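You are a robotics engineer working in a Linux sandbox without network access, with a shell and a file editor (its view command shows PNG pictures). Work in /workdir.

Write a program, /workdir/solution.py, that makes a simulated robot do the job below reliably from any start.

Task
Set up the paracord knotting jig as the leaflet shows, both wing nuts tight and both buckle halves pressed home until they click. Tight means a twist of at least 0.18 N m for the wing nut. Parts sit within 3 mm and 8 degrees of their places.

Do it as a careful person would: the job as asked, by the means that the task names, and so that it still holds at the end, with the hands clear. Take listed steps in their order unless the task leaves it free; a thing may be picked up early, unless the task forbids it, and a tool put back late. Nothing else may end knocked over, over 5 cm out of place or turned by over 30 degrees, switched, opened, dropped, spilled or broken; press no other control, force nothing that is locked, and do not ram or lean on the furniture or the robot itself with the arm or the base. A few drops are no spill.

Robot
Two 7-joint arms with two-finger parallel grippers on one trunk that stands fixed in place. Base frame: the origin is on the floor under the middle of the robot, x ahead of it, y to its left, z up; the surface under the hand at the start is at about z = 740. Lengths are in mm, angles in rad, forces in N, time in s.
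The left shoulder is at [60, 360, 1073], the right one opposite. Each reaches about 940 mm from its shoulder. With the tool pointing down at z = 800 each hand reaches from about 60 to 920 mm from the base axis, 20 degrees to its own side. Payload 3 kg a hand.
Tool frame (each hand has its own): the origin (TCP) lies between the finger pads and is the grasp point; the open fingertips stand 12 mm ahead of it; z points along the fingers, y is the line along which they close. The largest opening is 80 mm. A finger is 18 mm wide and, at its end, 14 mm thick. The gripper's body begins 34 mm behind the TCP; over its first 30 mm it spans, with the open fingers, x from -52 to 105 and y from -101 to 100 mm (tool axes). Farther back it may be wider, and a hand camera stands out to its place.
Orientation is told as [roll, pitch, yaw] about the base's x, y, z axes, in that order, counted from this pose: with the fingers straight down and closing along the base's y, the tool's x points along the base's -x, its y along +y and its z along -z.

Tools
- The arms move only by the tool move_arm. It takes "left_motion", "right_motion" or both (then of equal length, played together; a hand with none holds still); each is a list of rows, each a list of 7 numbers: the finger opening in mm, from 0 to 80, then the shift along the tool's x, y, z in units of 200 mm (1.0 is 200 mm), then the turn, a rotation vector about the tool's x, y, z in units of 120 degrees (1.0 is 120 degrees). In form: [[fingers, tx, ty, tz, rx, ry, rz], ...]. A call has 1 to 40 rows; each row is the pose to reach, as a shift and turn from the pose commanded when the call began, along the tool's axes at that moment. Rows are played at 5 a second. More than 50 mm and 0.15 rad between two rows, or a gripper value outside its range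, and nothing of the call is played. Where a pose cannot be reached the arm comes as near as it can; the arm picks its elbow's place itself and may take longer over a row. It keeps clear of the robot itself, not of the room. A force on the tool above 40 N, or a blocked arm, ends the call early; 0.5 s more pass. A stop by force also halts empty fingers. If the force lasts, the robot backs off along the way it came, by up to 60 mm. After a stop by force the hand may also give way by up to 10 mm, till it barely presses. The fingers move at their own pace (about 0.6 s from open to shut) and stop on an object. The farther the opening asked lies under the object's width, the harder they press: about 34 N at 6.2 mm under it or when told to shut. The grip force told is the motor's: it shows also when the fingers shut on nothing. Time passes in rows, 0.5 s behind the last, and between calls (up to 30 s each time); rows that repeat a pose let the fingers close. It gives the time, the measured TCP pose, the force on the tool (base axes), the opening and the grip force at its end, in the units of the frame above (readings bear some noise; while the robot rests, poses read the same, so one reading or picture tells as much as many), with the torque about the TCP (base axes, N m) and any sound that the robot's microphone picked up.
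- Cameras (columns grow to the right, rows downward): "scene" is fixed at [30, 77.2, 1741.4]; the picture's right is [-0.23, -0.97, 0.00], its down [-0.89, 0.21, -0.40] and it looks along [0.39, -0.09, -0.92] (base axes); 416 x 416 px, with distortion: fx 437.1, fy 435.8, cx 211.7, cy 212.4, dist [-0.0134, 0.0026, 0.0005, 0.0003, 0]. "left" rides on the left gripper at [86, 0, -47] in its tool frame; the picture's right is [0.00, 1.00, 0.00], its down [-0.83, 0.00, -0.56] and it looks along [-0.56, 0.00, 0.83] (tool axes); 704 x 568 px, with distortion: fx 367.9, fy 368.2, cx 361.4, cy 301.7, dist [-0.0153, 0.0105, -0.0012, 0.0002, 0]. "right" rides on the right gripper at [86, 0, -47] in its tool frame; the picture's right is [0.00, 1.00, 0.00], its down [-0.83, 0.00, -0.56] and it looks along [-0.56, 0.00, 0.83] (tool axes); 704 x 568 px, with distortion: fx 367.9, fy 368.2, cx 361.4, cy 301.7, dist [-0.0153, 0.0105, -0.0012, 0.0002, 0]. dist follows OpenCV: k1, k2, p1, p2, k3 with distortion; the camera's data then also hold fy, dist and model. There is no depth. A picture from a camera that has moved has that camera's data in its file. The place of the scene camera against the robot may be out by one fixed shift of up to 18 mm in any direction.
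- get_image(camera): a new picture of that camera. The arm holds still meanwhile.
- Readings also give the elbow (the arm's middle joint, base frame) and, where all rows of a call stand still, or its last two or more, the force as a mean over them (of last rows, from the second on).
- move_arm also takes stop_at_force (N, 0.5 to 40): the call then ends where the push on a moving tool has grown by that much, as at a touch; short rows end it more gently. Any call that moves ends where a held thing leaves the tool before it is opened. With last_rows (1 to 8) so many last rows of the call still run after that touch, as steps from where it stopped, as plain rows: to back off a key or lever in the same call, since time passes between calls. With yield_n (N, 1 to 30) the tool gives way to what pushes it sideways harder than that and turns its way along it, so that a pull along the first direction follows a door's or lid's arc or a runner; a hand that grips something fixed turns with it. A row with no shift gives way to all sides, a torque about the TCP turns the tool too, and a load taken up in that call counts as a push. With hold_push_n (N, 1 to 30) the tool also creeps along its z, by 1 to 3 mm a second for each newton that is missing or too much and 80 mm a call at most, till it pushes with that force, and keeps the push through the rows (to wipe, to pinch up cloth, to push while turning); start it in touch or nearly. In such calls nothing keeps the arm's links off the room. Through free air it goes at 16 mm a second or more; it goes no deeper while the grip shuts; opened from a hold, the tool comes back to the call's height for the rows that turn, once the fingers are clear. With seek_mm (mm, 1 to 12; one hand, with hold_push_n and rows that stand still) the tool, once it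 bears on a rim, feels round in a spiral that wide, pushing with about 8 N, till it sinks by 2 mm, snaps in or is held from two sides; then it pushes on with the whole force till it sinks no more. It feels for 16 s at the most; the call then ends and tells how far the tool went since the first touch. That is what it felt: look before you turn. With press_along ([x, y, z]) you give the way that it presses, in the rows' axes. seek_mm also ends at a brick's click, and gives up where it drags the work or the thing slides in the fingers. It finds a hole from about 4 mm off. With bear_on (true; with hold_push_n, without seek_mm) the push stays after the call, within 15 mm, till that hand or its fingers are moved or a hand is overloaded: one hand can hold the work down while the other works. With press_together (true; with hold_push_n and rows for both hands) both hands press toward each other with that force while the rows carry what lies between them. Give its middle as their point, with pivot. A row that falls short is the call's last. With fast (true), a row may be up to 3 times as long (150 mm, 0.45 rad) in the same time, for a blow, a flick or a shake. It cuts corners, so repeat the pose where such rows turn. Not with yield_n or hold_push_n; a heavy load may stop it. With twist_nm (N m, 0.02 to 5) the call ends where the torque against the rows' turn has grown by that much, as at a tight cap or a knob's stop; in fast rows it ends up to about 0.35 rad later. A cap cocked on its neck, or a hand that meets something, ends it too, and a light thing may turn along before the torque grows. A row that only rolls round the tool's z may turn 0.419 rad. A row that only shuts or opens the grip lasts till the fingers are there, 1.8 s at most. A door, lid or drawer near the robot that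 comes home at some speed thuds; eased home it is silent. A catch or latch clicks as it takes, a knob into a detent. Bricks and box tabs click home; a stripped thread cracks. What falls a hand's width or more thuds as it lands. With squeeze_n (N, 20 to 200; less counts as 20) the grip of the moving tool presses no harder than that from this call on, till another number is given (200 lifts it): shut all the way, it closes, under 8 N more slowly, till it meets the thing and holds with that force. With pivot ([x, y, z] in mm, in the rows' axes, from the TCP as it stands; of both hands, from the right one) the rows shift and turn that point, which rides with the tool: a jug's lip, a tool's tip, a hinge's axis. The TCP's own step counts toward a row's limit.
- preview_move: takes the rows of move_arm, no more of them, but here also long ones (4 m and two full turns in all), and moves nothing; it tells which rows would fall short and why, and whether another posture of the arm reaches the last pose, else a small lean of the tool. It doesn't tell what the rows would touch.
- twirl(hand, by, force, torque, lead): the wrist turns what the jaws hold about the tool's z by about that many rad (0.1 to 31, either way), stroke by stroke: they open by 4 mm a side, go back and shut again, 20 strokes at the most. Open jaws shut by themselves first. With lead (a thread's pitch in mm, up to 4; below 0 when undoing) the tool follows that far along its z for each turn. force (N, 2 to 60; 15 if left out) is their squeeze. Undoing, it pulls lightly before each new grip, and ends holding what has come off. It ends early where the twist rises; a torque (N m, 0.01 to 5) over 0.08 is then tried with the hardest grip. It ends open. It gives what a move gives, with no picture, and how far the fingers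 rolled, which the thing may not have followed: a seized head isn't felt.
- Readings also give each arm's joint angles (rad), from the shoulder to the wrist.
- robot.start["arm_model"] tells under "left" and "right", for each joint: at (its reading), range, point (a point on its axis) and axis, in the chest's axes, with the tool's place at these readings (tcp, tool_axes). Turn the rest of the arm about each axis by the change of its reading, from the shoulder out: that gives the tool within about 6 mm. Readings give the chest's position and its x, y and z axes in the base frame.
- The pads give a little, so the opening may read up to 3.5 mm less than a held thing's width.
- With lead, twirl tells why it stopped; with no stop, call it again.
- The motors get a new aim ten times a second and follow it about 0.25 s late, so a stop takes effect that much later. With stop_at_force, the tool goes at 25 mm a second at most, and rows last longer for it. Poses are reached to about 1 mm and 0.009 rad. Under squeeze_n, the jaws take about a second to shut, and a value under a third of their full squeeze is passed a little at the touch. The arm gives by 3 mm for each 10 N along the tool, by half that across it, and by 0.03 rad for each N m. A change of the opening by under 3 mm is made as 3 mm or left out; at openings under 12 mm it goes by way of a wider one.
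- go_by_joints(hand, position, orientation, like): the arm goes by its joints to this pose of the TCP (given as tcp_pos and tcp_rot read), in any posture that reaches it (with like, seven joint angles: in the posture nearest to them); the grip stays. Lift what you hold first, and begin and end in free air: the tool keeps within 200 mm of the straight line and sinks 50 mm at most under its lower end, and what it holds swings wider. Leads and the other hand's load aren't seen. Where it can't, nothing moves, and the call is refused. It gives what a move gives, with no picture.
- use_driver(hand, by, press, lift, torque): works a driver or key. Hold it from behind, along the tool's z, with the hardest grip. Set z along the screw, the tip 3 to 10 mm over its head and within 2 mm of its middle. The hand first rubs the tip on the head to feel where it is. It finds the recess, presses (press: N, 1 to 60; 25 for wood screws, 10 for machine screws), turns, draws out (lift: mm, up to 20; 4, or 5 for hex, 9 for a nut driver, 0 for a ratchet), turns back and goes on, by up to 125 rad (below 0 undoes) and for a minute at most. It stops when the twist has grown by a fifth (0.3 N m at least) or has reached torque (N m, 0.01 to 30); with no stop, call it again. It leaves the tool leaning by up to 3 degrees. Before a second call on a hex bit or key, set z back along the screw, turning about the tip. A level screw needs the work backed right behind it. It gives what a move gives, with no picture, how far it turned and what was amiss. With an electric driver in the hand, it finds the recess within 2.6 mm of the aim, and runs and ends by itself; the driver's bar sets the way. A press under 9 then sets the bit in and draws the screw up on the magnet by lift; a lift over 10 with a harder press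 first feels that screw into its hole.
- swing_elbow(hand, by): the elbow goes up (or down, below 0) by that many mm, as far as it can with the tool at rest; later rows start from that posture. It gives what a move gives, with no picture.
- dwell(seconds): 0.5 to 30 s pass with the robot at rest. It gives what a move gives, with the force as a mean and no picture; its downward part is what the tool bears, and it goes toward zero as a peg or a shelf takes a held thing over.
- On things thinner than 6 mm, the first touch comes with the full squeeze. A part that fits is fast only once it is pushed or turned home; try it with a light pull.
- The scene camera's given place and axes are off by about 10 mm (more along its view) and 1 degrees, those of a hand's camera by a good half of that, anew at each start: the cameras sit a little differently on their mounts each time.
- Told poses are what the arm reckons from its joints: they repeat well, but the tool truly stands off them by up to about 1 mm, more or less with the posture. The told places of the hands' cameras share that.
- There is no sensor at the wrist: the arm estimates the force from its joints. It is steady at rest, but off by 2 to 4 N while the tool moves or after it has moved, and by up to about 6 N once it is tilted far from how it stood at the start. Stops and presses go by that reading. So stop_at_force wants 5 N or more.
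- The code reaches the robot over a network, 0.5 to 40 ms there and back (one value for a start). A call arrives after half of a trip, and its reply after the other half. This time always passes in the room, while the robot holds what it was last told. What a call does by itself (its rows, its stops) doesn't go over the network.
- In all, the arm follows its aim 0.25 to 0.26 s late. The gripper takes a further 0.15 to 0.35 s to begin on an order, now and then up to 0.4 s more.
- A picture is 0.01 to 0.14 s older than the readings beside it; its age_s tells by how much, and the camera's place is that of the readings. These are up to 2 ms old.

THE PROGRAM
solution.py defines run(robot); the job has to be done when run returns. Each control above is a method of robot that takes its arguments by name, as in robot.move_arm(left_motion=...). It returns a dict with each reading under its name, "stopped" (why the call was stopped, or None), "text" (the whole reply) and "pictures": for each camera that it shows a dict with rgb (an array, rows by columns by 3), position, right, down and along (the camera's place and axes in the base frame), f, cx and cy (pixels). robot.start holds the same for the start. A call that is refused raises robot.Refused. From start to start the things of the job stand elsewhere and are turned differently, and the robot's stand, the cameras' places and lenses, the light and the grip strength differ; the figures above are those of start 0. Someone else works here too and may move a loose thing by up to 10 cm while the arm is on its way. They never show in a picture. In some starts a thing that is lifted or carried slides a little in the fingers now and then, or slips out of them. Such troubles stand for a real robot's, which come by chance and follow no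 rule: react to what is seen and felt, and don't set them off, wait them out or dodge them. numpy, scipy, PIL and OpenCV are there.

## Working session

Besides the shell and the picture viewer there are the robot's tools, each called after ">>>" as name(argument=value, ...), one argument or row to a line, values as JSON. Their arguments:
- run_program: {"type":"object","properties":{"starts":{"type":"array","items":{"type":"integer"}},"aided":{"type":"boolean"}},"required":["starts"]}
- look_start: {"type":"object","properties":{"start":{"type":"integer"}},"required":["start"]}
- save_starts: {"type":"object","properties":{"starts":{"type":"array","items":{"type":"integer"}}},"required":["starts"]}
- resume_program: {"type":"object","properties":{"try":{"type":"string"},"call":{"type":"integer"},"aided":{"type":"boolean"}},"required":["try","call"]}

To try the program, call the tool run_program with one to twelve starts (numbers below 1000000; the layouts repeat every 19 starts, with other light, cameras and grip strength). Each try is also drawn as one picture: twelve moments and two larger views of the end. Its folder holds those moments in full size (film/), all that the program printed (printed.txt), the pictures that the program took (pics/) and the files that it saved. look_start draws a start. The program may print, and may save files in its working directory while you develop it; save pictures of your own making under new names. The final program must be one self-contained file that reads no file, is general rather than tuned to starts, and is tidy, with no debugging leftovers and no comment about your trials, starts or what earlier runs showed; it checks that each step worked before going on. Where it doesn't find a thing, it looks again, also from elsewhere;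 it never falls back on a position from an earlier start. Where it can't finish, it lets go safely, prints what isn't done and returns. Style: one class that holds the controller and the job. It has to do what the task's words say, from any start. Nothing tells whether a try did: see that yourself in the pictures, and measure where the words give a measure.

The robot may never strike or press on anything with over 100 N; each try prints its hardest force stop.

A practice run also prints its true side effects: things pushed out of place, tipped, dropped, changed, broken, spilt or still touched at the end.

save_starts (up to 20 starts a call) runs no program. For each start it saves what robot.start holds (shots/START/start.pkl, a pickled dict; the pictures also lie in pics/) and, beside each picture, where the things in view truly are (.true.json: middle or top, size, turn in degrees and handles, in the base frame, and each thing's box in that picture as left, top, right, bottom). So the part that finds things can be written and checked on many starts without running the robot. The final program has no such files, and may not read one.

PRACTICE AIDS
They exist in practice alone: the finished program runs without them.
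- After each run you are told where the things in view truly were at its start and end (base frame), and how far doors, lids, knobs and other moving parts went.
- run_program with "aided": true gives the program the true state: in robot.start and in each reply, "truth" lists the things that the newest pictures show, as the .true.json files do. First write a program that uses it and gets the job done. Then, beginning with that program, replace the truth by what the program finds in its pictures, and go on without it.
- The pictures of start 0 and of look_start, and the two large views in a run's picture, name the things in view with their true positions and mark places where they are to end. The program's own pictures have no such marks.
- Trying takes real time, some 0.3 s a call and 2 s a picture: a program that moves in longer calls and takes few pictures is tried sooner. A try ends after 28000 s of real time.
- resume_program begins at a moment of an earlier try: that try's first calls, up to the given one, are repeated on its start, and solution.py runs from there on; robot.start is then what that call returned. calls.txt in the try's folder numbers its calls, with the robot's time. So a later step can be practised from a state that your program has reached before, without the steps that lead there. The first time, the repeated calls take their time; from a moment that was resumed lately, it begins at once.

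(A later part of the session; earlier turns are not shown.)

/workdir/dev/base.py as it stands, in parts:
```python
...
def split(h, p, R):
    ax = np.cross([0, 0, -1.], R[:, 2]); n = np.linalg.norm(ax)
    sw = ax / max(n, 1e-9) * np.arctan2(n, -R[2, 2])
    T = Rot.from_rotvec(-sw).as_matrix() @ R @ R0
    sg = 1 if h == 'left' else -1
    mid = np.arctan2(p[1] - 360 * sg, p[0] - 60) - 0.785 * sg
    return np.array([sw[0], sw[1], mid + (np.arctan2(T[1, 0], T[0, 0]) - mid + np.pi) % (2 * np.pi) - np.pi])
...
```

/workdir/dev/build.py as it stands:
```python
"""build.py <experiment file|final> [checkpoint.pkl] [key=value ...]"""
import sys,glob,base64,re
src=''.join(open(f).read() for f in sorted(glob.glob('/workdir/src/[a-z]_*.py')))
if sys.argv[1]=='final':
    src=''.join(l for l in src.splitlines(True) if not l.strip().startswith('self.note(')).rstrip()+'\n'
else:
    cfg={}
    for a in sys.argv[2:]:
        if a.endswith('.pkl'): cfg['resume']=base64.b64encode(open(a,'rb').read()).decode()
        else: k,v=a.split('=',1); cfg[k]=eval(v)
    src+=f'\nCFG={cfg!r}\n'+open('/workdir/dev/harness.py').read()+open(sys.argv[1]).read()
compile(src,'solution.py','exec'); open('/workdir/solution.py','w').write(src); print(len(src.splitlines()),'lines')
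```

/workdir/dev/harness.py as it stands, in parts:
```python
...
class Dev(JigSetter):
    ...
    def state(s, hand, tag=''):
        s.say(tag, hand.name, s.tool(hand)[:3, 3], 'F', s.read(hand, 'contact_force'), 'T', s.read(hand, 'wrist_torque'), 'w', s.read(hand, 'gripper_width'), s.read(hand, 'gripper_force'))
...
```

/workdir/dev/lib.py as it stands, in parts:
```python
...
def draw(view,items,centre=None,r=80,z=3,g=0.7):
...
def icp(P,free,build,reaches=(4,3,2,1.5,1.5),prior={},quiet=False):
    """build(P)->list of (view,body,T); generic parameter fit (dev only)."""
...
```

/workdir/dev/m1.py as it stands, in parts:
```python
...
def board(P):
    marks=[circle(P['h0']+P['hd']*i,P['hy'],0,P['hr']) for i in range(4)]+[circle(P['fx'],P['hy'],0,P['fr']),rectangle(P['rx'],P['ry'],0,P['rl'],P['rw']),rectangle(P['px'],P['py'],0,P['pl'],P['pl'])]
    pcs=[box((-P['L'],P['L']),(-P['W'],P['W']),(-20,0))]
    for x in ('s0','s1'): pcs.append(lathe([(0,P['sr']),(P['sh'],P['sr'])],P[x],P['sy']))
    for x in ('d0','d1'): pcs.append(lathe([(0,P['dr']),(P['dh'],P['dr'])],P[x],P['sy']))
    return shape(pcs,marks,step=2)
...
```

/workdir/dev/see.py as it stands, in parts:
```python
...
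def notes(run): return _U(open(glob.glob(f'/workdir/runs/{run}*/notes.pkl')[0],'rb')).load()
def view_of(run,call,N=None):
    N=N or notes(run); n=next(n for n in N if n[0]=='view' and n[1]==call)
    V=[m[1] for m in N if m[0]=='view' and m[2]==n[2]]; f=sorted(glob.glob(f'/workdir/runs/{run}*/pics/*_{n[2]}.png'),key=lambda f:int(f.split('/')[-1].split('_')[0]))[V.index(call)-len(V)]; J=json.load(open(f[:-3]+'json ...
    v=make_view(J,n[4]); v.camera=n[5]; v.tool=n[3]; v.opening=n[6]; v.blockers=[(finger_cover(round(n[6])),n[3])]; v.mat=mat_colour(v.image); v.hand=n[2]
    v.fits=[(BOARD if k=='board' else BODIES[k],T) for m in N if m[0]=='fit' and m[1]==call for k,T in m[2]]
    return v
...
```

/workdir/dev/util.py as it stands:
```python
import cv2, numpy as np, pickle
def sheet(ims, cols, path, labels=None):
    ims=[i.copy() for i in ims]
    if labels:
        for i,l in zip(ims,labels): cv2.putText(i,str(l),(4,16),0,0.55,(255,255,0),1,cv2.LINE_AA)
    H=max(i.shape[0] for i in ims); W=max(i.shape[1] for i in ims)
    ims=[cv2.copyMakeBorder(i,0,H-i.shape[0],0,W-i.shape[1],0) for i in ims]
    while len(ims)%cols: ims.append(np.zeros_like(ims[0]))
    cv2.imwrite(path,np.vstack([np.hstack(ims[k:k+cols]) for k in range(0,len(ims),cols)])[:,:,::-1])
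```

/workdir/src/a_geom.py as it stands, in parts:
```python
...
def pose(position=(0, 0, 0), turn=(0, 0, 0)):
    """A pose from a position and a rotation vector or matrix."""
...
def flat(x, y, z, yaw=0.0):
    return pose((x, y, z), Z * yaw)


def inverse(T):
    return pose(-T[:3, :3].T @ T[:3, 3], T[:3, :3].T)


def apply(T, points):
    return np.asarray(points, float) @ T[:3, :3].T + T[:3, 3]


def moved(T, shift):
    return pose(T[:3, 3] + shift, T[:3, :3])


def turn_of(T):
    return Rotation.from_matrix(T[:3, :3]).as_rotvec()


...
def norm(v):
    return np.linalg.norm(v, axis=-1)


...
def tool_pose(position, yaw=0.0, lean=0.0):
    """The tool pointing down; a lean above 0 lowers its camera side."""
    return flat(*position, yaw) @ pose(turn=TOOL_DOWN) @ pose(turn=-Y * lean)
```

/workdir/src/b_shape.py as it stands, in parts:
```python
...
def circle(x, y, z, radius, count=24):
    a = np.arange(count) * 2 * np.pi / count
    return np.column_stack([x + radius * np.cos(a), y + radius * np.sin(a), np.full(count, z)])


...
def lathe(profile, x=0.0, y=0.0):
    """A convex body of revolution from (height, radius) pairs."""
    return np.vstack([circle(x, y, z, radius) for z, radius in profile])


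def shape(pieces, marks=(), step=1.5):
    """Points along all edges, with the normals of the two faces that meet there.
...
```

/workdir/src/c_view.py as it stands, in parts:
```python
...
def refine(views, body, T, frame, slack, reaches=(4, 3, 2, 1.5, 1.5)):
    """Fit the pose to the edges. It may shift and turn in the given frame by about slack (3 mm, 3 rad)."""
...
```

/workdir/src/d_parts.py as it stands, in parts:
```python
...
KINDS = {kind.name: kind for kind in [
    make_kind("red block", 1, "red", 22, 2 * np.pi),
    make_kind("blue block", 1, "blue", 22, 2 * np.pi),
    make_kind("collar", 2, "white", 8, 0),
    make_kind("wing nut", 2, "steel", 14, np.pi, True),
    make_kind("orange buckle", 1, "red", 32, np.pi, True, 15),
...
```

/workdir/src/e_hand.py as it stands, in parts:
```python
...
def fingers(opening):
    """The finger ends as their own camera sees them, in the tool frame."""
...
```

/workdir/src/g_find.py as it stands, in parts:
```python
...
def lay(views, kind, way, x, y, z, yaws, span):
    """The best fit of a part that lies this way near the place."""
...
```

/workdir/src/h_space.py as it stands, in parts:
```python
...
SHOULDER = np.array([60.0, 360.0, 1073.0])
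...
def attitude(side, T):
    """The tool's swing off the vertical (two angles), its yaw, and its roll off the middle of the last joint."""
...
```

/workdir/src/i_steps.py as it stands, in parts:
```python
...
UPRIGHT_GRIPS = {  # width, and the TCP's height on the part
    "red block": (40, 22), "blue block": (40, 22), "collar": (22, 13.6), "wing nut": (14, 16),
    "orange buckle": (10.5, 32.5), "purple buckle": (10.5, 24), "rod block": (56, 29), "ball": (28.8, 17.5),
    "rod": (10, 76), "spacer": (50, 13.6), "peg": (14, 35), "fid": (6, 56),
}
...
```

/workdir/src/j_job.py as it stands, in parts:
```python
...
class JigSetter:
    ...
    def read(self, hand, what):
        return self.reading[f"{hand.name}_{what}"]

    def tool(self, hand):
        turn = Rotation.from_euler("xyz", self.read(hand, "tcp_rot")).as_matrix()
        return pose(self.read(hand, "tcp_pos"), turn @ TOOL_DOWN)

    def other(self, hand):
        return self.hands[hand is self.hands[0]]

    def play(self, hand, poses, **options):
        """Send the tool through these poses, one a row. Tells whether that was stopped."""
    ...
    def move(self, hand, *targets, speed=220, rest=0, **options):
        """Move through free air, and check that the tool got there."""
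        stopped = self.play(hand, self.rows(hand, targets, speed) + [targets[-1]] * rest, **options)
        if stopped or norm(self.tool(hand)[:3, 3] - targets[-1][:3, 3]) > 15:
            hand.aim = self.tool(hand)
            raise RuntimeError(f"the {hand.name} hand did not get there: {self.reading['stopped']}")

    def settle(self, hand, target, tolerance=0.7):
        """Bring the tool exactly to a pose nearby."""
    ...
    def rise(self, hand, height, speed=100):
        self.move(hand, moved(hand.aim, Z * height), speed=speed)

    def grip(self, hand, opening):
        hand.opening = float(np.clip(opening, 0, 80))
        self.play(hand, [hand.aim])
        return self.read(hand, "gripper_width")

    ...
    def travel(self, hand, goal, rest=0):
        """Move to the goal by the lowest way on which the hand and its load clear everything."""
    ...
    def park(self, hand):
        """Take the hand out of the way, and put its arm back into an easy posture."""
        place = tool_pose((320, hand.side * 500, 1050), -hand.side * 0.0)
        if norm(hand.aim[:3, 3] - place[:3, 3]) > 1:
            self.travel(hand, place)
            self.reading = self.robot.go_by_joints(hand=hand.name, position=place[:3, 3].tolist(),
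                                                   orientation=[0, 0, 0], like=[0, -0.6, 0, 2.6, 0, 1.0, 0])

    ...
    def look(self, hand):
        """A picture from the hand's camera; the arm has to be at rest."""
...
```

```bash
cd /workdir && export OMP_NUM_THREADS=1 OPENBLAS_NUM_THREADS=1 && cat > dev/m5.py <<'E'
exec(open('/workdir/dev/see.py').read().split("if __name__")[0])
N=notes('013'); ims=[]
for c,name,p in [(152,'collar',(332,57,740)),(170,'collar',(443,92,740)),(201,'ball',(354,-339,740)),(311,'peg',(365,291,740)),(363,'peg',(345,-117,740)),(217,'rod',(589,260,745)),(260,'rod',(536,303,745)),(402,'fid',(646,-345,745))]:
    v=view_of('013',c,N); k=KINDS[name]
    if c==260: p=(522,303,745)
    f=lay([v],k,k.rests[0],*p,[0.],8)
    g=refine([v],k.body,f.pose,f.pose,[3,3,3,0,0,0],(2,1.5,1.5))
    print(c,name,round(f.score,2),f.pose[:3,3],g[:3,3],v.tool[:3,3],round(attitude(1,v.tool)[0][2],2))
    ims.append(draw(v,[(k.body,f.pose)],apply(f.pose,k.core).mean(0),r=62,z=4))
sheet(ims,4,'dev/v/a.png')
E
python dev/m5.py; grep -v '^ *[0-9[]' runs/013_start0/printed.txt | head; cat runs/013_start0/calls.txt | sed -n 148,160p
```

```text
152 collar 0.78 [332.68  57.   739.86] [333.58  56.72 738.58] [332.4  56.2 823.1] -0.26
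170 collar 0.8 [443.55  92.2  739.92] [444.03  92.69 739.06] [442.8  92.9 824.3] 0.79
201 ball 0.79 [ 353.46 -337.05  739.79] [ 354.57 -336.98  738.37] [ 353.4 -339.6  826.8] 0.0
311 peg 0.62 [366.3  291.22 739.88] [367.16 291.18 738.59] [366.1 291.1 845.1] 0.0
363 peg 0.67 [ 346.59 -115.84  739.8 ] [ 347.62 -115.79  738.34] [ 343.1 -117.3  843.6] 0.01
217 rod 0.39 [588.05 260.84 744.92] [589.26 259.66 742.6 ] [588.9 259.8 889.7] -0.79
260 rod 0.25 [530.65 306.84 745.01] [532.68 305.44 742.4 ] [522.  303.4 889.4] -0.76
402 fid 0.54 [ 651.81 -345.45  744.99] [ 652.02 -345.45  744.51] [ 644.9 -345.2  869.3] 0.0
148 196.8 s move_arm
149 201.5 s move_arm
150 203.0 s go_by_joints
151 207.1 s move_arm
152 207.1 s get_image
153 209.0 s move_arm
154 210.7 s move_arm
155 211.8 s move_arm
156 212.9 s move_arm
157 213.8 s move_arm
158 216.5 s move_arm
159 216.5 s get_image
160 218.3 s move_arm
```

View /workdir/dev/v/a.png

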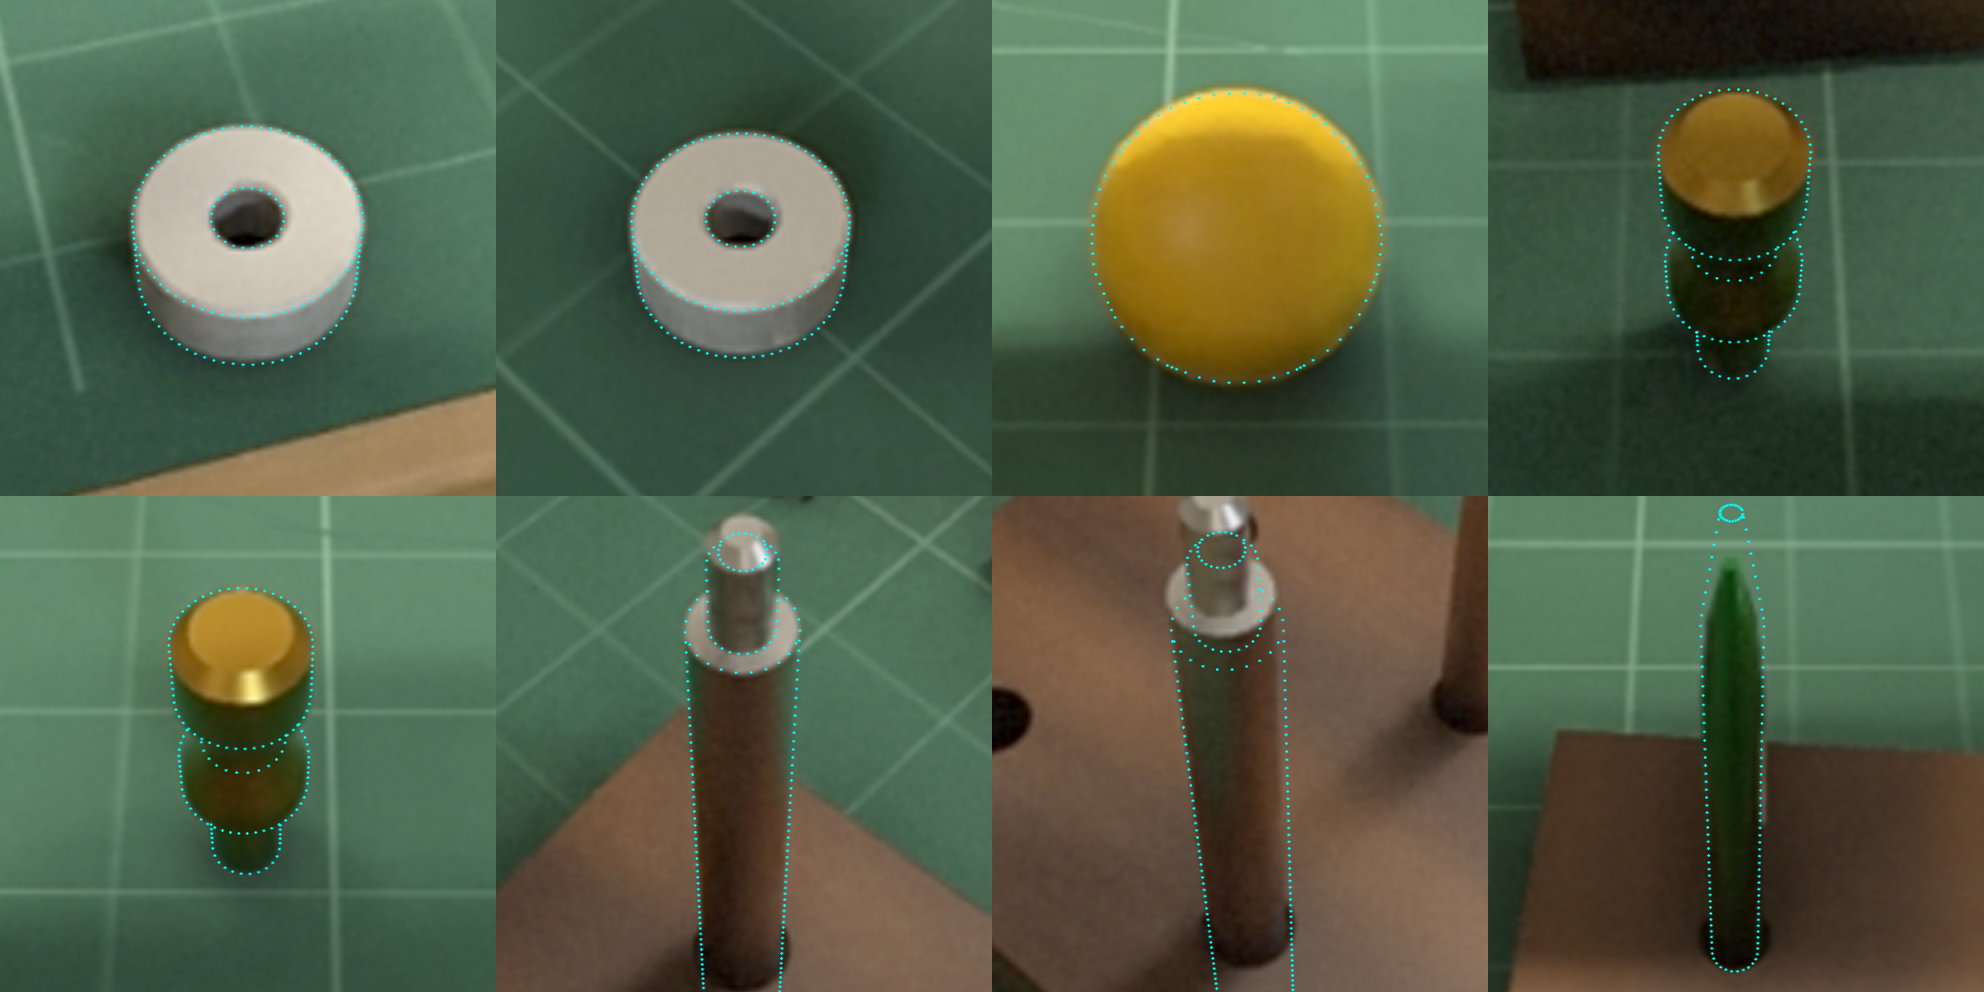

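```bash
cd /workdir && export OMP_NUM_THREADS=1 OPENBLAS_NUM_THREADS=1 && cat > dev/x3.py <<'E'
def study(j,h,name,p,zs,yaws,seat=0):
    k=KINDS[name]; w,height=UPRIGHT_GRIPS[name]
    if name=='peg': height=27.5
    j.park(j.other(h)); h.opening=w+14; p=np.array(p,float)
    def shot(tag):
        v=j.look(h); j.notes.append(('tag',v.call,name,tag))
    for yaw in yaws:
        for z in zs:
            j.travel(h,tool_pose(p+Z*(height+z),yaw),rest=5); shot('open')
    j.travel(h,tool_pose(p+Z*(height+30),yaws[0]),rest=2)
    j.settle(h,tool_pose(p+Z*height,yaws[0]),0.5); j.play(h,[h.aim]*3); shot('open')
    j.grip(h,max(0,w-9)); j.play(h,[h.aim]*3); shot('shut'); j.state(h,name)
    j.move(h,moved(h.aim,Z*(seat+8)),speed=30); j.move(h,moved(h.aim,Z*30),rest=4); shot('held')
    if not seat:
        j.move(h,moved(h.aim,-Z*37),speed=40,rest=2); j.grip(h,w+14); j.play(h,[h.aim]*3); shot('put'); j.rise(h,70)
def experiment(j):
    L,R=j.hands
    study(j,L,'collar',(332,57,740),(70,25),(0,-1.3,1.0))
    study(j,L,'peg',(365,291,740),(70,25),(0,-1.4,1.4))
    study(j,R,'peg',(345,-116,740),(70,25),(0,1.4,-1.0))
    study(j,R,'ball',(352,-338,740),(70,25),(0,-1.4,1.4))
    study(j,R,'fid',(645,-345,745),(70,35),(0,1.2,-1.0),15)
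    R.held=None; j.move(R,moved(R.aim,Z*100+X*-200))
    study(j,L,'rod',(589,259,745),(70,35),(-0.79,-1.9,0.6),15)
E
python dev/build.py dev/x3.py runs/012_start0/ck148.pkl
```

```text
1287 lines
```

>>> resume_program(
  try="012_start0",
  call=148,
)

```text
start 0: the program ran to its end; ended at 315 s after 91 calls; force stops 0; side effects: none; picture: runs/014_start0/film.png
truly, at the start (base frame, mm): jig board middle [560.0, -25.0, 772.0], turned -90.0 degrees; red end block middle [354.0, 149.0, 763.0], turned 40.0 degrees; nylon collar middle [442.0, 92.0, 744.0], turned 72.0 degrees; blue end block middle [413.0, -186.0, 764.0], turned 4.0 degrees; nylon collar middle [332.0, 57.0, 744.0], turned 97.0 degrees; rod block middle [450.0, 14.0, 758.0], turned -136.0 degrees; knotting rod middle [585.0, 307.0, 792.0], turned -85.0 degrees; cord peg middle [365.0, 291.0, 760.0], turned 89.0 degrees; knotting rod middle [589.0, 259.0, 792.0], turned -85.0 degrees; cord peg middle [565.0, 360.0, 760.0], turned -7.0 degrees; knotting rod middle [535.0, 303.0, 792.0], turned -85.0 degrees; cord peg middle [449.0, 190.0, 760.0], turned -49.0 degrees; knotting rod middle [539.0, 255.0, 792.0], turned -85.0 degrees; cord peg middle [345.0, -116.0, 760.0], turned 5.0 degrees; core ball middle [352.0, -338.0, 754.0], turned -83.0 degrees; rod spacer middle [403.0, -102.0, 745.0], turned 164.0 degrees
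truly, at the end (base frame, mm): jig board middle [560.0, -26.0, 772.0], turned -90.0 degrees; red end block middle [538.0, 121.0, 783.0], turned -90.0 degrees; nylon collar middle [442.0, 92.0, 744.0], turned 72.0 degrees; blue end block middle [538.0, -70.0, 784.0], turned 90.0 degrees; nylon collar middle [332.0, 57.0, 744.0], turned 97.0 degrees; rod block middle [450.0, 14.0, 758.0], turned -136.0 degrees; knotting rod middle [585.0, 307.0, 792.0], turned -85.0 degrees; cord peg middle [365.0, 291.0, 760.0], turned 89.0 degrees; knotting rod middle [589.0, 259.0, 792.0], turned -85.0 degrees; cord peg middle [565.0, 360.0, 760.0], turned -7.0 degrees; knotting rod middle [535.0, 303.0, 792.0], turned -85.0 degrees; cord peg middle [449.0, 190.0, 760.0], turned -49.0 degrees; knotting rod middle [539.0, 255.0, 792.0], turned -85.0 degrees; cord peg middle [345.0, -117.0, 760.0], turned 5.0 degrees; core ball middle [352.0, -338.0, 754.0], turned -83.0 degrees; rod spacer middle [403.0, -102.0, 745.0], turned 164.0 degrees
 170  228.1 collar left [332.4  57.2 753.6] F [0.2, -1.5, 0.6] T [0.14, -0.05, -0.15] w 20.9 27.9
 199  265.6 peg left [364.9 290.9 767.5] F [0.3, -1.4, 0.6] T [-0.01, 0.05, -0.05] w 13.1 30.5
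 228  303.6 peg right [ 344.9 -115.9  767.4] F [0.3, 1.3, 0.4] T [-0.11, 0.07, 0.04] w 13.1 25.9
   [239 move_arm] right hand out of reach, approached as far as the arm can: row 1 (row 1: joint 4 at its end (1 is at the shoulder); short by 6.0 mm and 0.0 rad)
File "solution.py", line 1272, in study
    j.travel(h,tool_pose(p+Z*(height+z),yaw),rest=5); shot('open')
    ~~~~~~~~^^^^^^^^^^^^^^^^^^^^^^^^^^^^^^^^^^^^^^^^
  File "solution.py", line 909, in travel
    return self.move(hand, *stops or [goal], rest=rest)
           ~~~~~~~~~^^^^^^^^^^^^^^^^^^^^^^^^^^^^^^^^^^^
  File "solution.py", line 860, in move
    raise RuntimeError(f"the {hand.name} hand did not get there: {self.reading['stopped']}")
RuntimeError: the right hand did not get there: None
```

```bash
cd /workdir && export OMP_NUM_THREADS=1 OPENBLAS_NUM_THREADS=1 && cat > dev/m6.py <<'E'
exec(open('/workdir/dev/lib.py').read())
for i in range(19):
    sc,ch=pickle.load(open(f'dev/v/F{i}.pkl','rb'))
    d=sorted((norm(np.array([T[0,3],abs(T[1,3])])-SHOULDER[:2]).round(),n,*T[:2,3].round()) for n,s,T,u in ch)
    print(i,sc.board[:2,3].round(),[(int(a),n,int(x),int(y)) for a,n,x,y in d[:3]],[(int(a),n,int(x),int(y)) for a,n,x,y in d[-2:]])
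s=pickle.load(open(glob.glob('shots/*/start.pkl')[0],'rb'))
print(s['arm_model'])
E
python dev/m6.py; tail -12 runs/014_start0/calls.txt
```

```text
0 [560. -24.] [(294, 'ball', 353, -339), (313, 'peg', 366, 291), (361, 'red block', 353, 149)] [(589, 'fid', 649, -345), (618, 'purple buckle', 669, -257)]
1 [522. 136.] [(230, 'peg', 287, 396), (298, 'red block', 339, 254), (365, 'rod block', 362, 154)] [(637, 'purple buckle', 675, -193), (648, 'collar', 700, 462)]
2 [560. -25.] [(303, 'wing nut', 315, -196), (335, 'peg', 351, 194), (369, 'wing nut', 320, -98)] [(634, 'collar', 687, 267), (647, 'orange buckle', 703, -292)]
3 [610. -75.] [(337, 'peg', 391, 295), (360, 'blue block', 404, -255), (381, 'orange buckle', 438, -408)] [(645, 'fid', 702, -425), (710, 'wing nut', 750, 192)]
4 [560. -26.] [(299, 'purple buckle', 355, -314), (370, 'blue block', 367, -153), (372, 'red block', 355, 133)] [(628, 'peg', 687, 336), (635, 'fid', 689, -272)]
5 [510.  25.] [(238, 'peg', 292, 308), (302, 'red block', 298, 175), (321, 'blue block', 304, -151)] [(548, 'orange buckle', 594, -239), (633, 'peg', 693, 357)]
6 [710.  25.] [(455, 'ball', 498, -236), (479, 'peg', 535, 420), (484, 'red block', 521, 214)] [(739, 'purple buckle', 793, -264), (786, 'collar', 844, 294)]
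7 [510.  25.] [(244, 'peg', 303, 379), (253, 'purple buckle', 311, -325), (263, 'collar', 298, 248)] [(462, 'fid', 510, -253), (585, 'peg', 645, 362)]
8 [510. 125.] [(268, 'collar', 310, -265), (286, 'wing nut', 291, 191), (294, 'peg', 354, 348)] [(507, 'purple buckle', 562, -292), (586, 'orange buckle', 593, -116)]
9 [510.  25.] [(221, 'ball', 271, -293), (223, 'wing nut', 277, 409), (253, 'peg', 311, 329)] [(524, 'peg', 583, 322), (555, 'collar', 607, -266)]
10 [610.  25.] [(326, 'wing nut', 386, 351), (354, 'purple buckle', 396, -250), (404, 'red block', 445, 240)] [(563, 'spacer', 495, -3), (578, 'peg', 631, 270)]
11 [560. -24.] [(247, 'orange buckle', 301, -418), (304, 'peg', 317, 198), (326, 'peg', 352, 216)] [(612, 'collar', 669, -296), (654, 'peg', 714, 351)]
12 [610. -75.] [(346, 'collar', 397, -281), (386, 'peg', 404, 184), (400, 'peg', 459, 336)] [(713, 'wing nut', 753, 192), (714, 'orange buckle', 772, -413)]
13 [510. -25.] [(212, 'ball', 269, -326), (233, 'peg', 269, 257), (309, 'peg', 315, 184)] [(579, 'collar', 636, 296), (627, 'peg', 672, 222)]
14 [547.  -5.] [(350, 'red block', 373, 202), (355, 'peg', 412, 407), (366, 'wing nut', 326, 109)] [(637, 'peg', 693, 290), (687, 'peg', 741, 274)]
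15 [496.  90.] [(244, 'spacer', 304, 347), (266, 'peg', 295, 485), (282, 'peg', 334, 425)] [(535, 'collar', 573, 509), (666, 'peg', 724, 413)]
16 [710.  26.] [(420, 'wing nut', 472, -280), (435, 'wing nut', 490, 297), (446, 'collar', 484, -223)] [(768, 'peg', 824, 280), (823, 'orange buckle', 879, -278)]
17 [510.  25.] [(225, 'peg', 285, 364), (255, 'collar', 305, 291), (264, 'orange buckle', 323, -380)] [(534, 'fid', 578, -228), (549, 'peg', 608, 344)]
18 [511.  26.] [(243, 'peg', 301, 392), (265, 'collar', 292, -234), (311, 'peg', 368, 407)] [(509, 'purple buckle', 557, -250), (561, 'wing nut', 619, 318)]
{'left': {'at': [0.19949, 0.10856, 0.09896, 2.01987, -0.01222, 1.01334, 0.30561], 'range': [[-2.86234, 2.86234], [-1.72788, 1.72788], [-2.86234, 2.86234], [0.10472, 3.03687], [-2.86234, 2.86234], [-0.57596, 3.12414], [-3.64774, 2.07694]], 'point': [[60.0, 360.0, 0.0], [60.0, 360.0, 0.0], [93.5, 353.2, 314.1], [171.9, 329.0, 305.3], [524.8, 219.2, 172.3], [524.8, 219.2, 172.3], [608.8, 192.8, 65.3]], 'axis': [[0.0, 0.0, -1.0], [0.1982, 0.9802, 0.0], [-0.1061, 0.0215, -0.9941], [0.2935, 0.9559, -0.0107], [-0.8098, 0.2546, 0.5286], [0.2997, 0.954, -0.0004], [-0.0004, 0.0005, 1.0]], 'slides': [False, False, False, False, False, False, False], 'tcp': [608.8, 192.7, -34.7], 'tool_axes': [[-1.0, -0.0013, -0.0004], [-0.0013, 1.0, -0.0005], [0.0004, -0.0005, -1.0]]}, 'right': {'at': [0.04782, -0.28257, -0.00768, 2.34904, -0.00262, 1.07512, 0.04276], 'range': [[-2.86234, 2.86234], [-1.72788, 1.72788], [-2.86234, 2.86234], [0.10472, 3.03687], [-2.86234, 2.86234], [-0.57596, 3.12414], [-3.64774, 2.07694]], 'point': [[60.0, -360.0, 0.0], [60.0, -360.0, 0.0], [-28.0, -364.2, 303.5], [51.2, -361.1, 326.5], [427.9, -345.6, 216.4], [427.9, -345.6, 216.4], [515.8, -341.9, 109.4]], 'axis':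 [[0.0, 0.0, 1.0], [-0.0477, 0.9989, 0.0], [-0.2785, -0.0133, 0.9603], [-0.0404, 0.9992, 0.0021], [0.8788, 0.0366, -0.4757], [-0.0417, 0.9991, -0.0001], [0.0, -0.0001, -1.0]], 'slides': [False, False, False, False, False, False, False], 'tcp': [515.8, -341.9, 9.4], 'tool_axes': [[-1.0, 0.0011, 0.0], [0.0011, 1.0, -0.0001], [0.0, -0.0001, -1.0]]}}
228 303.6 s get_image
229 304.5 s move_arm
230 306.0 s move_arm
231 306.0 s get_image
232 307.9 s move_arm
233 309.1 s move_arm
234 310.2 s move_arm
235 310.2 s get_image
236 311.5 s move_arm
237 314.3 s move_arm
238 314.3 s get_image
239 315.1 s move_arm
```

```bash
cd /workdir
cat > dev/x4.py <<'E'
def pv(j,h,*targets):
    P=j.rows(h,list(targets),220)[:40]
    rows=[[h.opening,*D[:3,3]/200,*turn_of(D)/np.radians(120)] for D in inverse(h.aim)@P]
    return j.robot.r.preview_move(**{h.name+'_motion':np.array(rows).tolist()})['text']
def experiment(j):
    L,R=j.hands
    for h in j.hands: j.park(h)
    j.robot.r.move_arm(left_motion=[[80,0,0,0,0,0,0]])
    h=R
    for yaw in (0,1.5,-1.3):
        j.move(h,tool_pose((420,-360,1000),yaw)); j.move(h,tool_pose((420,-360,860),yaw))
        print('yaw',yaw,j.read(h,'joint angles'),j.read(h,'elbow'))
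        print(pv(j,h,tool_pose((260,-360,860),yaw))[:600])
        for x in (380,360,340,320,300,280,260,240):
            try: j.move(h,tool_pose((x,-360,860),yaw),speed=80)
            except RuntimeError as e: print(e); break
            print(x,j.tool(h)[:3,3],j.read(h,'joint angles'),j.read(h,'elbow'))
        j.move(h,tool_pose((420,-360,860),yaw))
    j.move(h,tool_pose((420,-360,860),0))
    for by in (-120,):
        j.reading=j.robot.swing_elbow(hand='right',by=by); print('swing',j.read(h,'joint angles'),j.read(h,'elbow'))
    for x in (380,340,300,280,260,240):
        try: j.move(h,tool_pose((x,-360,860),0),speed=80)
        except RuntimeError as e: print(e); break
        print(x,j.tool(h)[:3,3],j.read(h,'joint angles'),j.read(h,'elbow'))
    j.robot.get_image(camera='scene')
E
python dev/build.py dev/x4.py runs/012_start0/ck148.pkl
```

```text
1289 lines
```

>>> resume_program(
  try="012_start0",
  call=148,
)

```text
start 0: the program ran to its end; ended at 238 s after 33 calls; force stops 0; side effects: none; picture: runs/015_start0/film.png
truly, at the start (base frame, mm): jig board middle [560.0, -25.0, 772.0], turned -90.0 degrees; red end block middle [354.0, 149.0, 763.0], turned 40.0 degrees; nylon collar middle [442.0, 92.0, 744.0], turned 72.0 degrees; blue end block middle [413.0, -186.0, 764.0], turned 4.0 degrees; nylon collar middle [332.0, 57.0, 744.0], turned 97.0 degrees; rod block middle [450.0, 14.0, 758.0], turned -136.0 degrees; knotting rod middle [585.0, 307.0, 792.0], turned -85.0 degrees; cord peg middle [365.0, 291.0, 760.0], turned 89.0 degrees; knotting rod middle [589.0, 259.0, 792.0], turned -85.0 degrees; cord peg middle [565.0, 360.0, 760.0], turned -7.0 degrees; knotting rod middle [535.0, 303.0, 792.0], turned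 -85.0 degrees; cord peg middle [449.0, 190.0, 760.0], turned -49.0 degrees; knotting rod middle [539.0, 255.0, 792.0], turned -85.0 degrees; cord peg middle [345.0, -116.0, 760.0], turned 5.0 degrees; core ball middle [352.0, -338.0, 754.0], turned -83.0 degrees; rod spacer middle [403.0, -102.0, 745.0], turned 164.0 degrees
truly, at the end (base frame, mm): jig board middle [560.0, -26.0, 772.0], turned -90.0 degrees; red end block middle [538.0, 121.0, 783.0], turned -90.0 degrees; nylon collar middle [442.0, 92.0, 744.0], turned 72.0 degrees; blue end block middle [538.0, -70.0, 784.0], turned 90.0 degrees; nylon collar middle [332.0, 57.0, 744.0], turned 97.0 degrees; rod block middle [450.0, 14.0, 758.0], turned -136.0 degrees; knotting rod middle [585.0, 307.0, 792.0], turned -85.0 degrees; cord peg middle [365.0, 291.0, 760.0], turned 89.0 degrees; knotting rod middle [589.0, 259.0, 792.0], turned -85.0 degrees; cord peg middle [565.0, 360.0, 760.0], turned -7.0 degrees; knotting rod middle [535.0, 303.0, 792.0], turned -85.0 degrees; cord peg middle [449.0, 190.0, 760.0], turned -49.0 degrees; knotting rod middle [539.0, 255.0, 792.0], turned -85.0 degrees; cord peg middle [345.0, -116.0, 760.0], turned 5.0 degrees; core ball middle [352.0, -338.0, 754.0], turned -83.0 degrees; rod spacer middle [403.0, -102.0, 745.0], turned 164.0 degrees
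e)
380 [ 379.9 -360.4  859.8] [0.012, -0.188, -0.016, 2.979, -0.01, 0.347, 0.003] [81.9, -361.0, 1399.0]
360 [ 360.2 -359.9  859.3] [0.262, -0.251, -0.34, 3.035, -0.253, 0.353, 0.166] [64.0, -386.8, 1398.1]
340 [ 340.2 -359.8  860.1] [0.806, -0.499, -1.112, 3.032, -0.96, 0.555, 0.625] [31.1, -496.9, 1368.1]
   [156 move_arm] right hand out of reach, approached as far as the arm can: row 1 (row 1: the arm would meet the robot's body; short by 10.0 mm and 0.0 rad)
the right hand did not get there: None
yaw 1.5 [1.344, -0.691, -1.569, 2.754, -1.133, 0.778, -0.73] [94.9, -574.9, 1316.9]
right hand would fall short: row 3, 4 (row 3: the arm would meet the robot's body; short by 40.0 mm and 0.0 rad; another posture of the arm reaches the last pose)
380 [ 379.7 -359.3  860. ] [1.145, -0.614, -1.422, 2.885, -1.094, 0.693, -0.761] [63.1, -550.9, 1337.9]
360 [ 360.1 -360.1  860. ] [0.965, -0.506, -1.251, 2.964, -0.977, 0.585, -0.852] [50.0, -512.1, 1361.9]
340 [ 340.  -360.   860.4] [0.808, -0.501, -1.115, 3.03, -0.942, 0.56, -0.89] [31.0, -498.2, 1367.0]
   [163 move_arm] right hand out of reach, approached as far as the arm can: row 1 (row 1: the arm would meet the robot's body; short by 10.0 mm and 0.0 rad)
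the right hand did not get there: None
yaw -1.3 [0.546, -0.103, -0.586, 2.855, -0.161, 0.37, 1.41] [115.0, -380.0, 1394.0]
right hand would fall short: row 3, 4 (row 3: joint 4 at its end (1 is at the shoulder); short by 24.0 mm and 0.0 rad; another posture of the arm reaches the last pose)
380 [ 379.8 -359.9  859.5] [0.452, -0.209, -0.543, 2.972, -0.318, 0.36, 1.515] [82.0, -396.9, 1397.0]
360 [ 359.8 -360.1  859.4] [0.431, -0.274, -0.562, 3.028, -0.417, 0.368, 1.574] [62.1, -408.0, 1396.0]
340 [ 339.3 -360.   859. ] [0.81, -0.501, -1.124, 3.033, -0.976, 0.552, 1.934] [31.0, -498.0, 1367.0]
   [170 move_arm] right hand out of reach, approached as far as the arm can: row 1 (row 1: the arm would meet the robot's body; short by 10.0 mm and 0.0 rad)
the right hand did not get there: None
swing [1.353, -1.066, -1.587, 2.728, -1.363, 1.108, 0.888] [81.0, -649.2, 1225.0]
380 [ 380.4 -360.7  860.5] [1.138, -0.602, -1.414, 2.885, -1.084, 0.686, 0.735] [62.9, -547.1, 1341.1]
340 [ 340.4 -360.   859.6] [0.822, -0.508, -1.133, 3.028, -0.965, 0.564, 0.63] [31.1, -501.0, 1366.0]
   [176 move_arm] right hand out of reach, approached as far as the arm can: row 1 (row 1: the arm would meet the robot's body; short by 12.0 mm and 0.0 rad)
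the right hand did not get there: None
```

```bash
cd /workdir && export OMP_NUM_THREADS=1 OPENBLAS_NUM_THREADS=1 && python - <<'E'
s=open('dev/x3.py').read()
s=s[:s.index('def experiment')]+'''def experiment(j):
    L,R=j.hands
    study(j,R,'fid',(645,-345,745),(70,35),(0,1.2,-1.0),15)
    R.held=None; j.move(R,moved(R.aim,Z*100+X*-100))
    study(j,L,'rod',(589,259,745),(70,35),(-0.79,-1.9,0.6),15)
'''
open('dev/x3.py','w').write(s)
E
python dev/build.py dev/x3.py runs/012_start0/ck148.pkl
cat > dev/m7.py <<'E'
exec(open('/workdir/dev/see.py').read().split("if __name__")[0])
def group(run):
    N=notes(run); G=[]
    for n in N:
        if n[0]=='tag':
            v=view_of(run,n[1],N); v.tag=n[3]; v.call=n[1]; v.blockers=[(fingers(round(v.opening)),v.tool)]
            if not G or G[-1][0]!=(n[2],v.hand): G.append(((n[2],v.hand),[]))
            G[-1][1].append(v)
    return G
def collar(P): return shape([lathe([(0,P['r']),(P['H'],P['r'])])],[circle(0,0,P['H'],P['hr'])],1)
def peg(P): return shape([lathe([(0,P['r0']-P['c']),(P['c'],P['r0']),(P['z0'],P['r0'])]),lathe([(P['z0'],P['r']),(P['z1'],P['r']),(P['z2'],P['rw'])]),lathe([(P['z2'],P['rw']),(P['z3'],P['rw'])]),lathe([(P['z3'],P['rw']),(P['z4'],P['r']),(P['z5'],P['r']),(P['top'],P['rt'])])],[],1)
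M={'collar':(collar,dict(r=11,H=9,hr=3.5)),'peg':(peg,dict(r0=3.8,c=1,z0=14,r=7,z1=19,z2=22,rw=4.6,z3=27,z4=30,z5=38,top=40,rt=5))}
if __name__=='__main__':
  ims=[]
  for (name,hand),vs in group('014'):
    if name not in M: continue
    f,P=M[name]; op=[v for v in vs if v.tag=='open']; t=op[-1].tool[:3,3]
    P=dict(P,x=t[0],y=t[1],z=740.); Tf=lambda P:flat(P['x'],P['y'],P['z'])
    build=lambda P:[(v,b,Tf(P)) for b in [f(P)] for v in op]
    P=icp(P,['x','y'],build,(5,3),quiet=True)
    print(name,hand,end=' '); P=icp(P,list(P),build,(3,2,2,1.5),prior={k:1.5 for k in P})
    b=f(P)
    for v in vs:
        T0=Tf(P) if v.tag!='held' else v.tool@inverse([u for u in vs if u.tag=='shut'][0].tool)@Tf(P)
        F=pose(T0[:3,3],v.tool[:3,:3]); T=refine([v],b,T0,F,[3,3,0,0,0,0]); U=refine([v],b,T0,F,[3,3,3,0.03,0.03,0])
        print('  ',v.call,v.tag,'h %.0f'%(v.tool[2,3]-740),'shift in tool axes',(inverse(F)@T)[:3,3],'| free',(inverse(F)@U)[:3,3],np.degrees(turn_of(inverse(T0)@U)),'in tool',(inverse(v.tool)@T)[:3,3])
        if v.tag in('shut','held') or v is op[-1] or v is op[1]: ims.append(draw(v,[(b,T0)],apply(T0,b.points.mean(0)),r=80,z=3))
  sheet(ims,4,'dev/v/a.png')
E
python dev/m7.py
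```

```text
1283 lines
collar left rms 0.295 trust 0.61 r=11.04±0.02 H=7.93±0.07 hr=3.50±0.04 x=332.62±0.03 y=57.14±0.02 z=740.97±0.06
   152 open h 84 shift in tool axes [ 0.   -0.04  0.  ] | free [-0.21 -0.02  0.29] [ 0.19 -0.32  0.  ] in tool [-0.14  0.2  83.03]
   154 open h 39 shift in tool axes [0.21 0.06 0.  ] | free [-0.11  0.06  0.29] [-0.04 -0.26  0.  ] in tool [-0.18  0.54 37.63]
   156 open h 84 shift in tool axes [0.18 0.07 0.  ] | free [ 0.24  0.07 -0.1 ] [-0.06  0.05  0.  ] in tool [ 0.25  0.12 82.83]
   158 open h 39 shift in tool axes [-0.18 -0.03 -0.  ] | free [-0.01 -0.04 -0.18] [-0.24  0.21  0.  ] in tool [-0.24  0.59 37.63]
   160 open h 84 shift in tool axes [-0.25 -0.08  0.  ] | free [-0.46 -0.09  0.31] [ 0.13 -0.12  0.  ] in tool [-0.64  0.62 83.03]
   162 open h 39 shift in tool axes [-0.02 -0.02 -0.  ] | free [-0.18 -0.03  0.12] [ 0.26 -0.36  0.  ] in tool [-0.21  0.37 38.03]
   167 open h 14 shift in tool axes [ 0.02 -0.04  0.  ] | free [-0.17 -0.04  0.05] [ 0.03 -0.76 -0.  ] in tool [-0.23 -0.18 12.73]
   170 shut h 14 shift in tool axes [-0.03  0.11  0.  ] | free [-0.18  0.1   0.01] [-0.01 -0.79 -0.  ] in tool [-0.28 -0.03 12.63]
   173 held h 52 shift in tool axes [-0.06  0.11  0.  ] | free [-0.25  0.12  0.07] [ 0.14 -0.77 -0.01] in tool [-0.3  -0.02 12.63]
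   177 put h 15 shift in tool axes [ 0.26 -0.09 -0.  ] | free [-0.08 -0.11  0.18] [-0.03 -0.73 -0.  ] in tool [-0.09 -0.03 13.83]
peg left rms 0.409 trust 0.38 r0=3.90±0.06 c=1.45±0.53 z0=14.85±0.51 r=6.86±0.03 z1=17.48±0.55 z2=22.05±0.51 rw=4.78±0.05 z3=27.01±0.51 z4=30.11±0.52 z5=38.15±0.50 top=40.42±0.55 rt=4.93±0.31 x=365.58±0.03 y=291.02±0.02 z=740.29±0.50
   180 open h 99 shift in tool axes [-0.    0.13  0.  ] | free [-0.09  0.17  0.12] [ 0.09 -0.01 -0.  ] in tool [-0.18 -0.2  98.31]
   182 open h 54 shift in tool axes [ 0.05 -0.15  0.  ] | free [-0.21 -0.19  0.07] [-0.09 -0.4  -0.  ] in tool [ 0.26 -0.37 53.41]
   184 open h 98 shift in tool axes [ 0.42 -0.15  0.  ] | free [ 0.41 -0.19  0.1 ] [0.12 0.09 0.  ] in tool [-0.06 -0.31 97.81]
   186 open h 54 shift in tool axes [-0.28  0.03  0.  ] | free [-0.28 -0.12  0.01] [-0.05  0.31  0.  ] in tool [-0.03 -0.36 53.71]
   188 open h 98 shift in tool axes [-0.11 -0.09  0.  ] | free [-0.42 -0.21  0.53] [-0.14 -0.25 -0.  ] in tool [ 0.11  0.39 98.01]
   190 open h 54 shift in tool axes [-0.1  -0.04  0.  ] | free [-0.35 -0.12  0.15] [ 0.1  -0.18 -0.  ] in tool [ 0.14  0.54 53.81]
   196 open h 28 shift in tool axes [0.13 0.   0.  ] | free [-0.48 -0.08  0.68] [-0.24  0.72  0.  ] in tool [-0.53 -0.01 27.21]
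   199 shut h 28 shift in tool axes [ 0.16 -0.05  0.  ] | free [-0.52  0.09  0.72] [0.38 0.59 0.  ] in tool [-0.5  -0.06 27.21]
   202 held h 65 shift in tool axes [ 0.23 -0.09  0.  ] | free [ 0.76  0.15 -0.28] [0.51 0.4  0.  ] in tool [-0.43 -0.1  27.21]
   206 put h 28 shift in tool axes [0.01 0.38 0.  ] | free [-0.56  0.37  0.69] [0.03 0.9  0.  ] in tool [-0.66  0.05 28.21]
peg right rms 0.377 trust 0.44 r0=3.85±0.06 c=1.15±0.51 z0=14.82±0.50 r=6.86±0.03 z1=17.56±0.54 z2=21.88±0.51 rw=4.80±0.05 z3=27.26±0.50 z4=30.03±0.51 z5=38.30±0.50 top=40.31±0.58 rt=4.92±0.48 x=345.70±0.03 y=-115.48±0.02 z=740.38±0.49
   211 open h 97 shift in tool axes [ 0.06 -0.21  0.  ] | free [ 0.11 -0.18  0.05] [0.1  0.21 0.  ] in tool [-0.83  0.37 96.92]
   213 open h 53 shift in tool axes [0.26 0.24 0.  ] | free [-0.43  0.27  0.64] [ 0.   -0.04 -0.  ] in tool [-0.48  0.33 52.32]
   215 open h 97 shift in tool axes [ 0.29 -0.01 -0.  ] | free [ 0.3  -0.08 -0.03] [ 0.04 -0.16 -0.  ] in tool [-0.25 -0.77 96.92]
   217 open h 53 shift in tool axes [-0.05 -0.05  0.  ] | free [-0.07 -0.08 -0.06] [ 0.18 -0.08 -0.  ] in tool [-0.6  -0.66 52.52]
   219 open h 97 shift in tool axes [-0.21 -0.13  0.  ] | free [-0.23 -0.04  0.04] [ 0.13 -0.17  0.  ] in tool [-0.08  0.34 96.62]
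   221 open h 52 shift in tool axes [-0.05 -0.01  0.  ] | free [ 0.12  0.1  -0.12] [ 0.21 -0.19  0.  ] in tool [-0.03  1.29 52.12]
   225 open h 27 shift in tool axes [-0.03  0.08  0.  ] | free [-0.23  0.09  0.13] [-0.03 -0.11  0.  ] in tool [-0.92  0.53 27.02]
   228 shut h 27 shift in tool axes [ 0.01 -0.51  0.  ] | free [-0.24 -0.56  0.19] [-0.24 -0.07  0.  ] in tool [-0.88 -0.05 27.02]
   231 held h 65 shift in tool axes [-0.05 -0.48  0.  ] | free [ 0.14 -0.45 -0.17] [ 0.09 -0.09 -0.  ] in tool [-0.94 -0.02 27.02]
   235 put h 28 shift in tool axes [ 0.36 -0.25  0.  ] | free [ 0.01 -0.26  0.28] [-0.12 -0.06 -0.  ] in tool [-0.83 -0.06 28.12]
```

>>> resume_program(
  try="012_start0",
  call=148,
)

```text
start 0: the program ran to its end; ended at 262 s after 51 calls; force stops 0; side effects: knot rod is still touched; knot fid is still touched; picture: runs/016_start0/film.png
truly, at the start (base frame, mm): jig board middle [560.0, -25.0, 772.0], turned -90.0 degrees; red end block middle [354.0, 149.0, 763.0], turned 40.0 degrees; nylon collar middle [442.0, 92.0, 744.0], turned 72.0 degrees; blue end block middle [413.0, -186.0, 764.0], turned 4.0 degrees; nylon collar middle [332.0, 57.0, 744.0], turned 97.0 degrees; rod block middle [450.0, 14.0, 758.0], turned -136.0 degrees; knotting rod middle [585.0, 307.0, 792.0], turned -85.0 degrees; cord peg middle [365.0, 291.0, 760.0], turned 89.0 degrees; knotting rod middle [589.0, 259.0, 792.0], turned -85.0 degrees; cord peg middle [565.0, 360.0, 760.0], turned -7.0 degrees; knotting rod middle [535.0, 303.0, 792.0], turned -85.0 degrees; cord peg middle [449.0, 190.0, 760.0], turned -49.0 degrees; knotting rod middle [539.0, 255.0, 792.0], turned -85.0 degrees; cord peg middle [345.0, -116.0, 760.0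], turned 5.0 degrees; core ball middle [352.0, -338.0, 754.0], turned -83.0 degrees; rod spacer middle [403.0, -102.0, 745.0], turned 164.0 degrees
truly, at the end (base frame, mm): jig board middle [560.0, -26.0, 772.0], turned -90.0 degrees; red end block middle [538.0, 121.0, 783.0], turned -90.0 degrees; nylon collar middle [442.0, 92.0, 744.0], turned 72.0 degrees; blue end block middle [538.0, -70.0, 784.0], turned 90.0 degrees; nylon collar middle [332.0, 57.0, 744.0], turned 97.0 degrees; rod block middle [450.0, 14.0, 758.0], turned -136.0 degrees; knotting rod middle [585.0, 307.0, 792.0], turned -85.0 degrees; cord peg middle [365.0, 291.0, 760.0], turned 89.0 degrees; knotting rod middle [589.0, 259.0, 846.0], turned -85.0 degrees; cord peg middle [565.0, 360.0, 760.0], turned -7.0 degrees; knotting rod middle [535.0, 303.0, 792.0], turned -85.0 degrees; cord peg middle [449.0, 190.0, 760.0], turned -49.0 degrees; knotting rod middle [539.0, 255.0, 792.0], turned -85.0 degrees; cord peg middle [345.0, -116.0, 760.0], turned 5.0 degrees; core ball middle [352.0, -338.0, 754.0], turned -83.0 degrees; rod spacer middle [403.0, -102.0, 745.0], turned 164.0 degrees
 169  224.1 fid right [ 645.3 -344.6  801.3] F [0.7, 0.3, -0.7] T [-0.06, 0.04, 0.0] w 5.3 33.9
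 196  258.7 rod left [589.2 258.4 821.1] F [0.7, -1.5, 2.5] T [0.15, 0.12, 0.03] w 9.2 33.6
```

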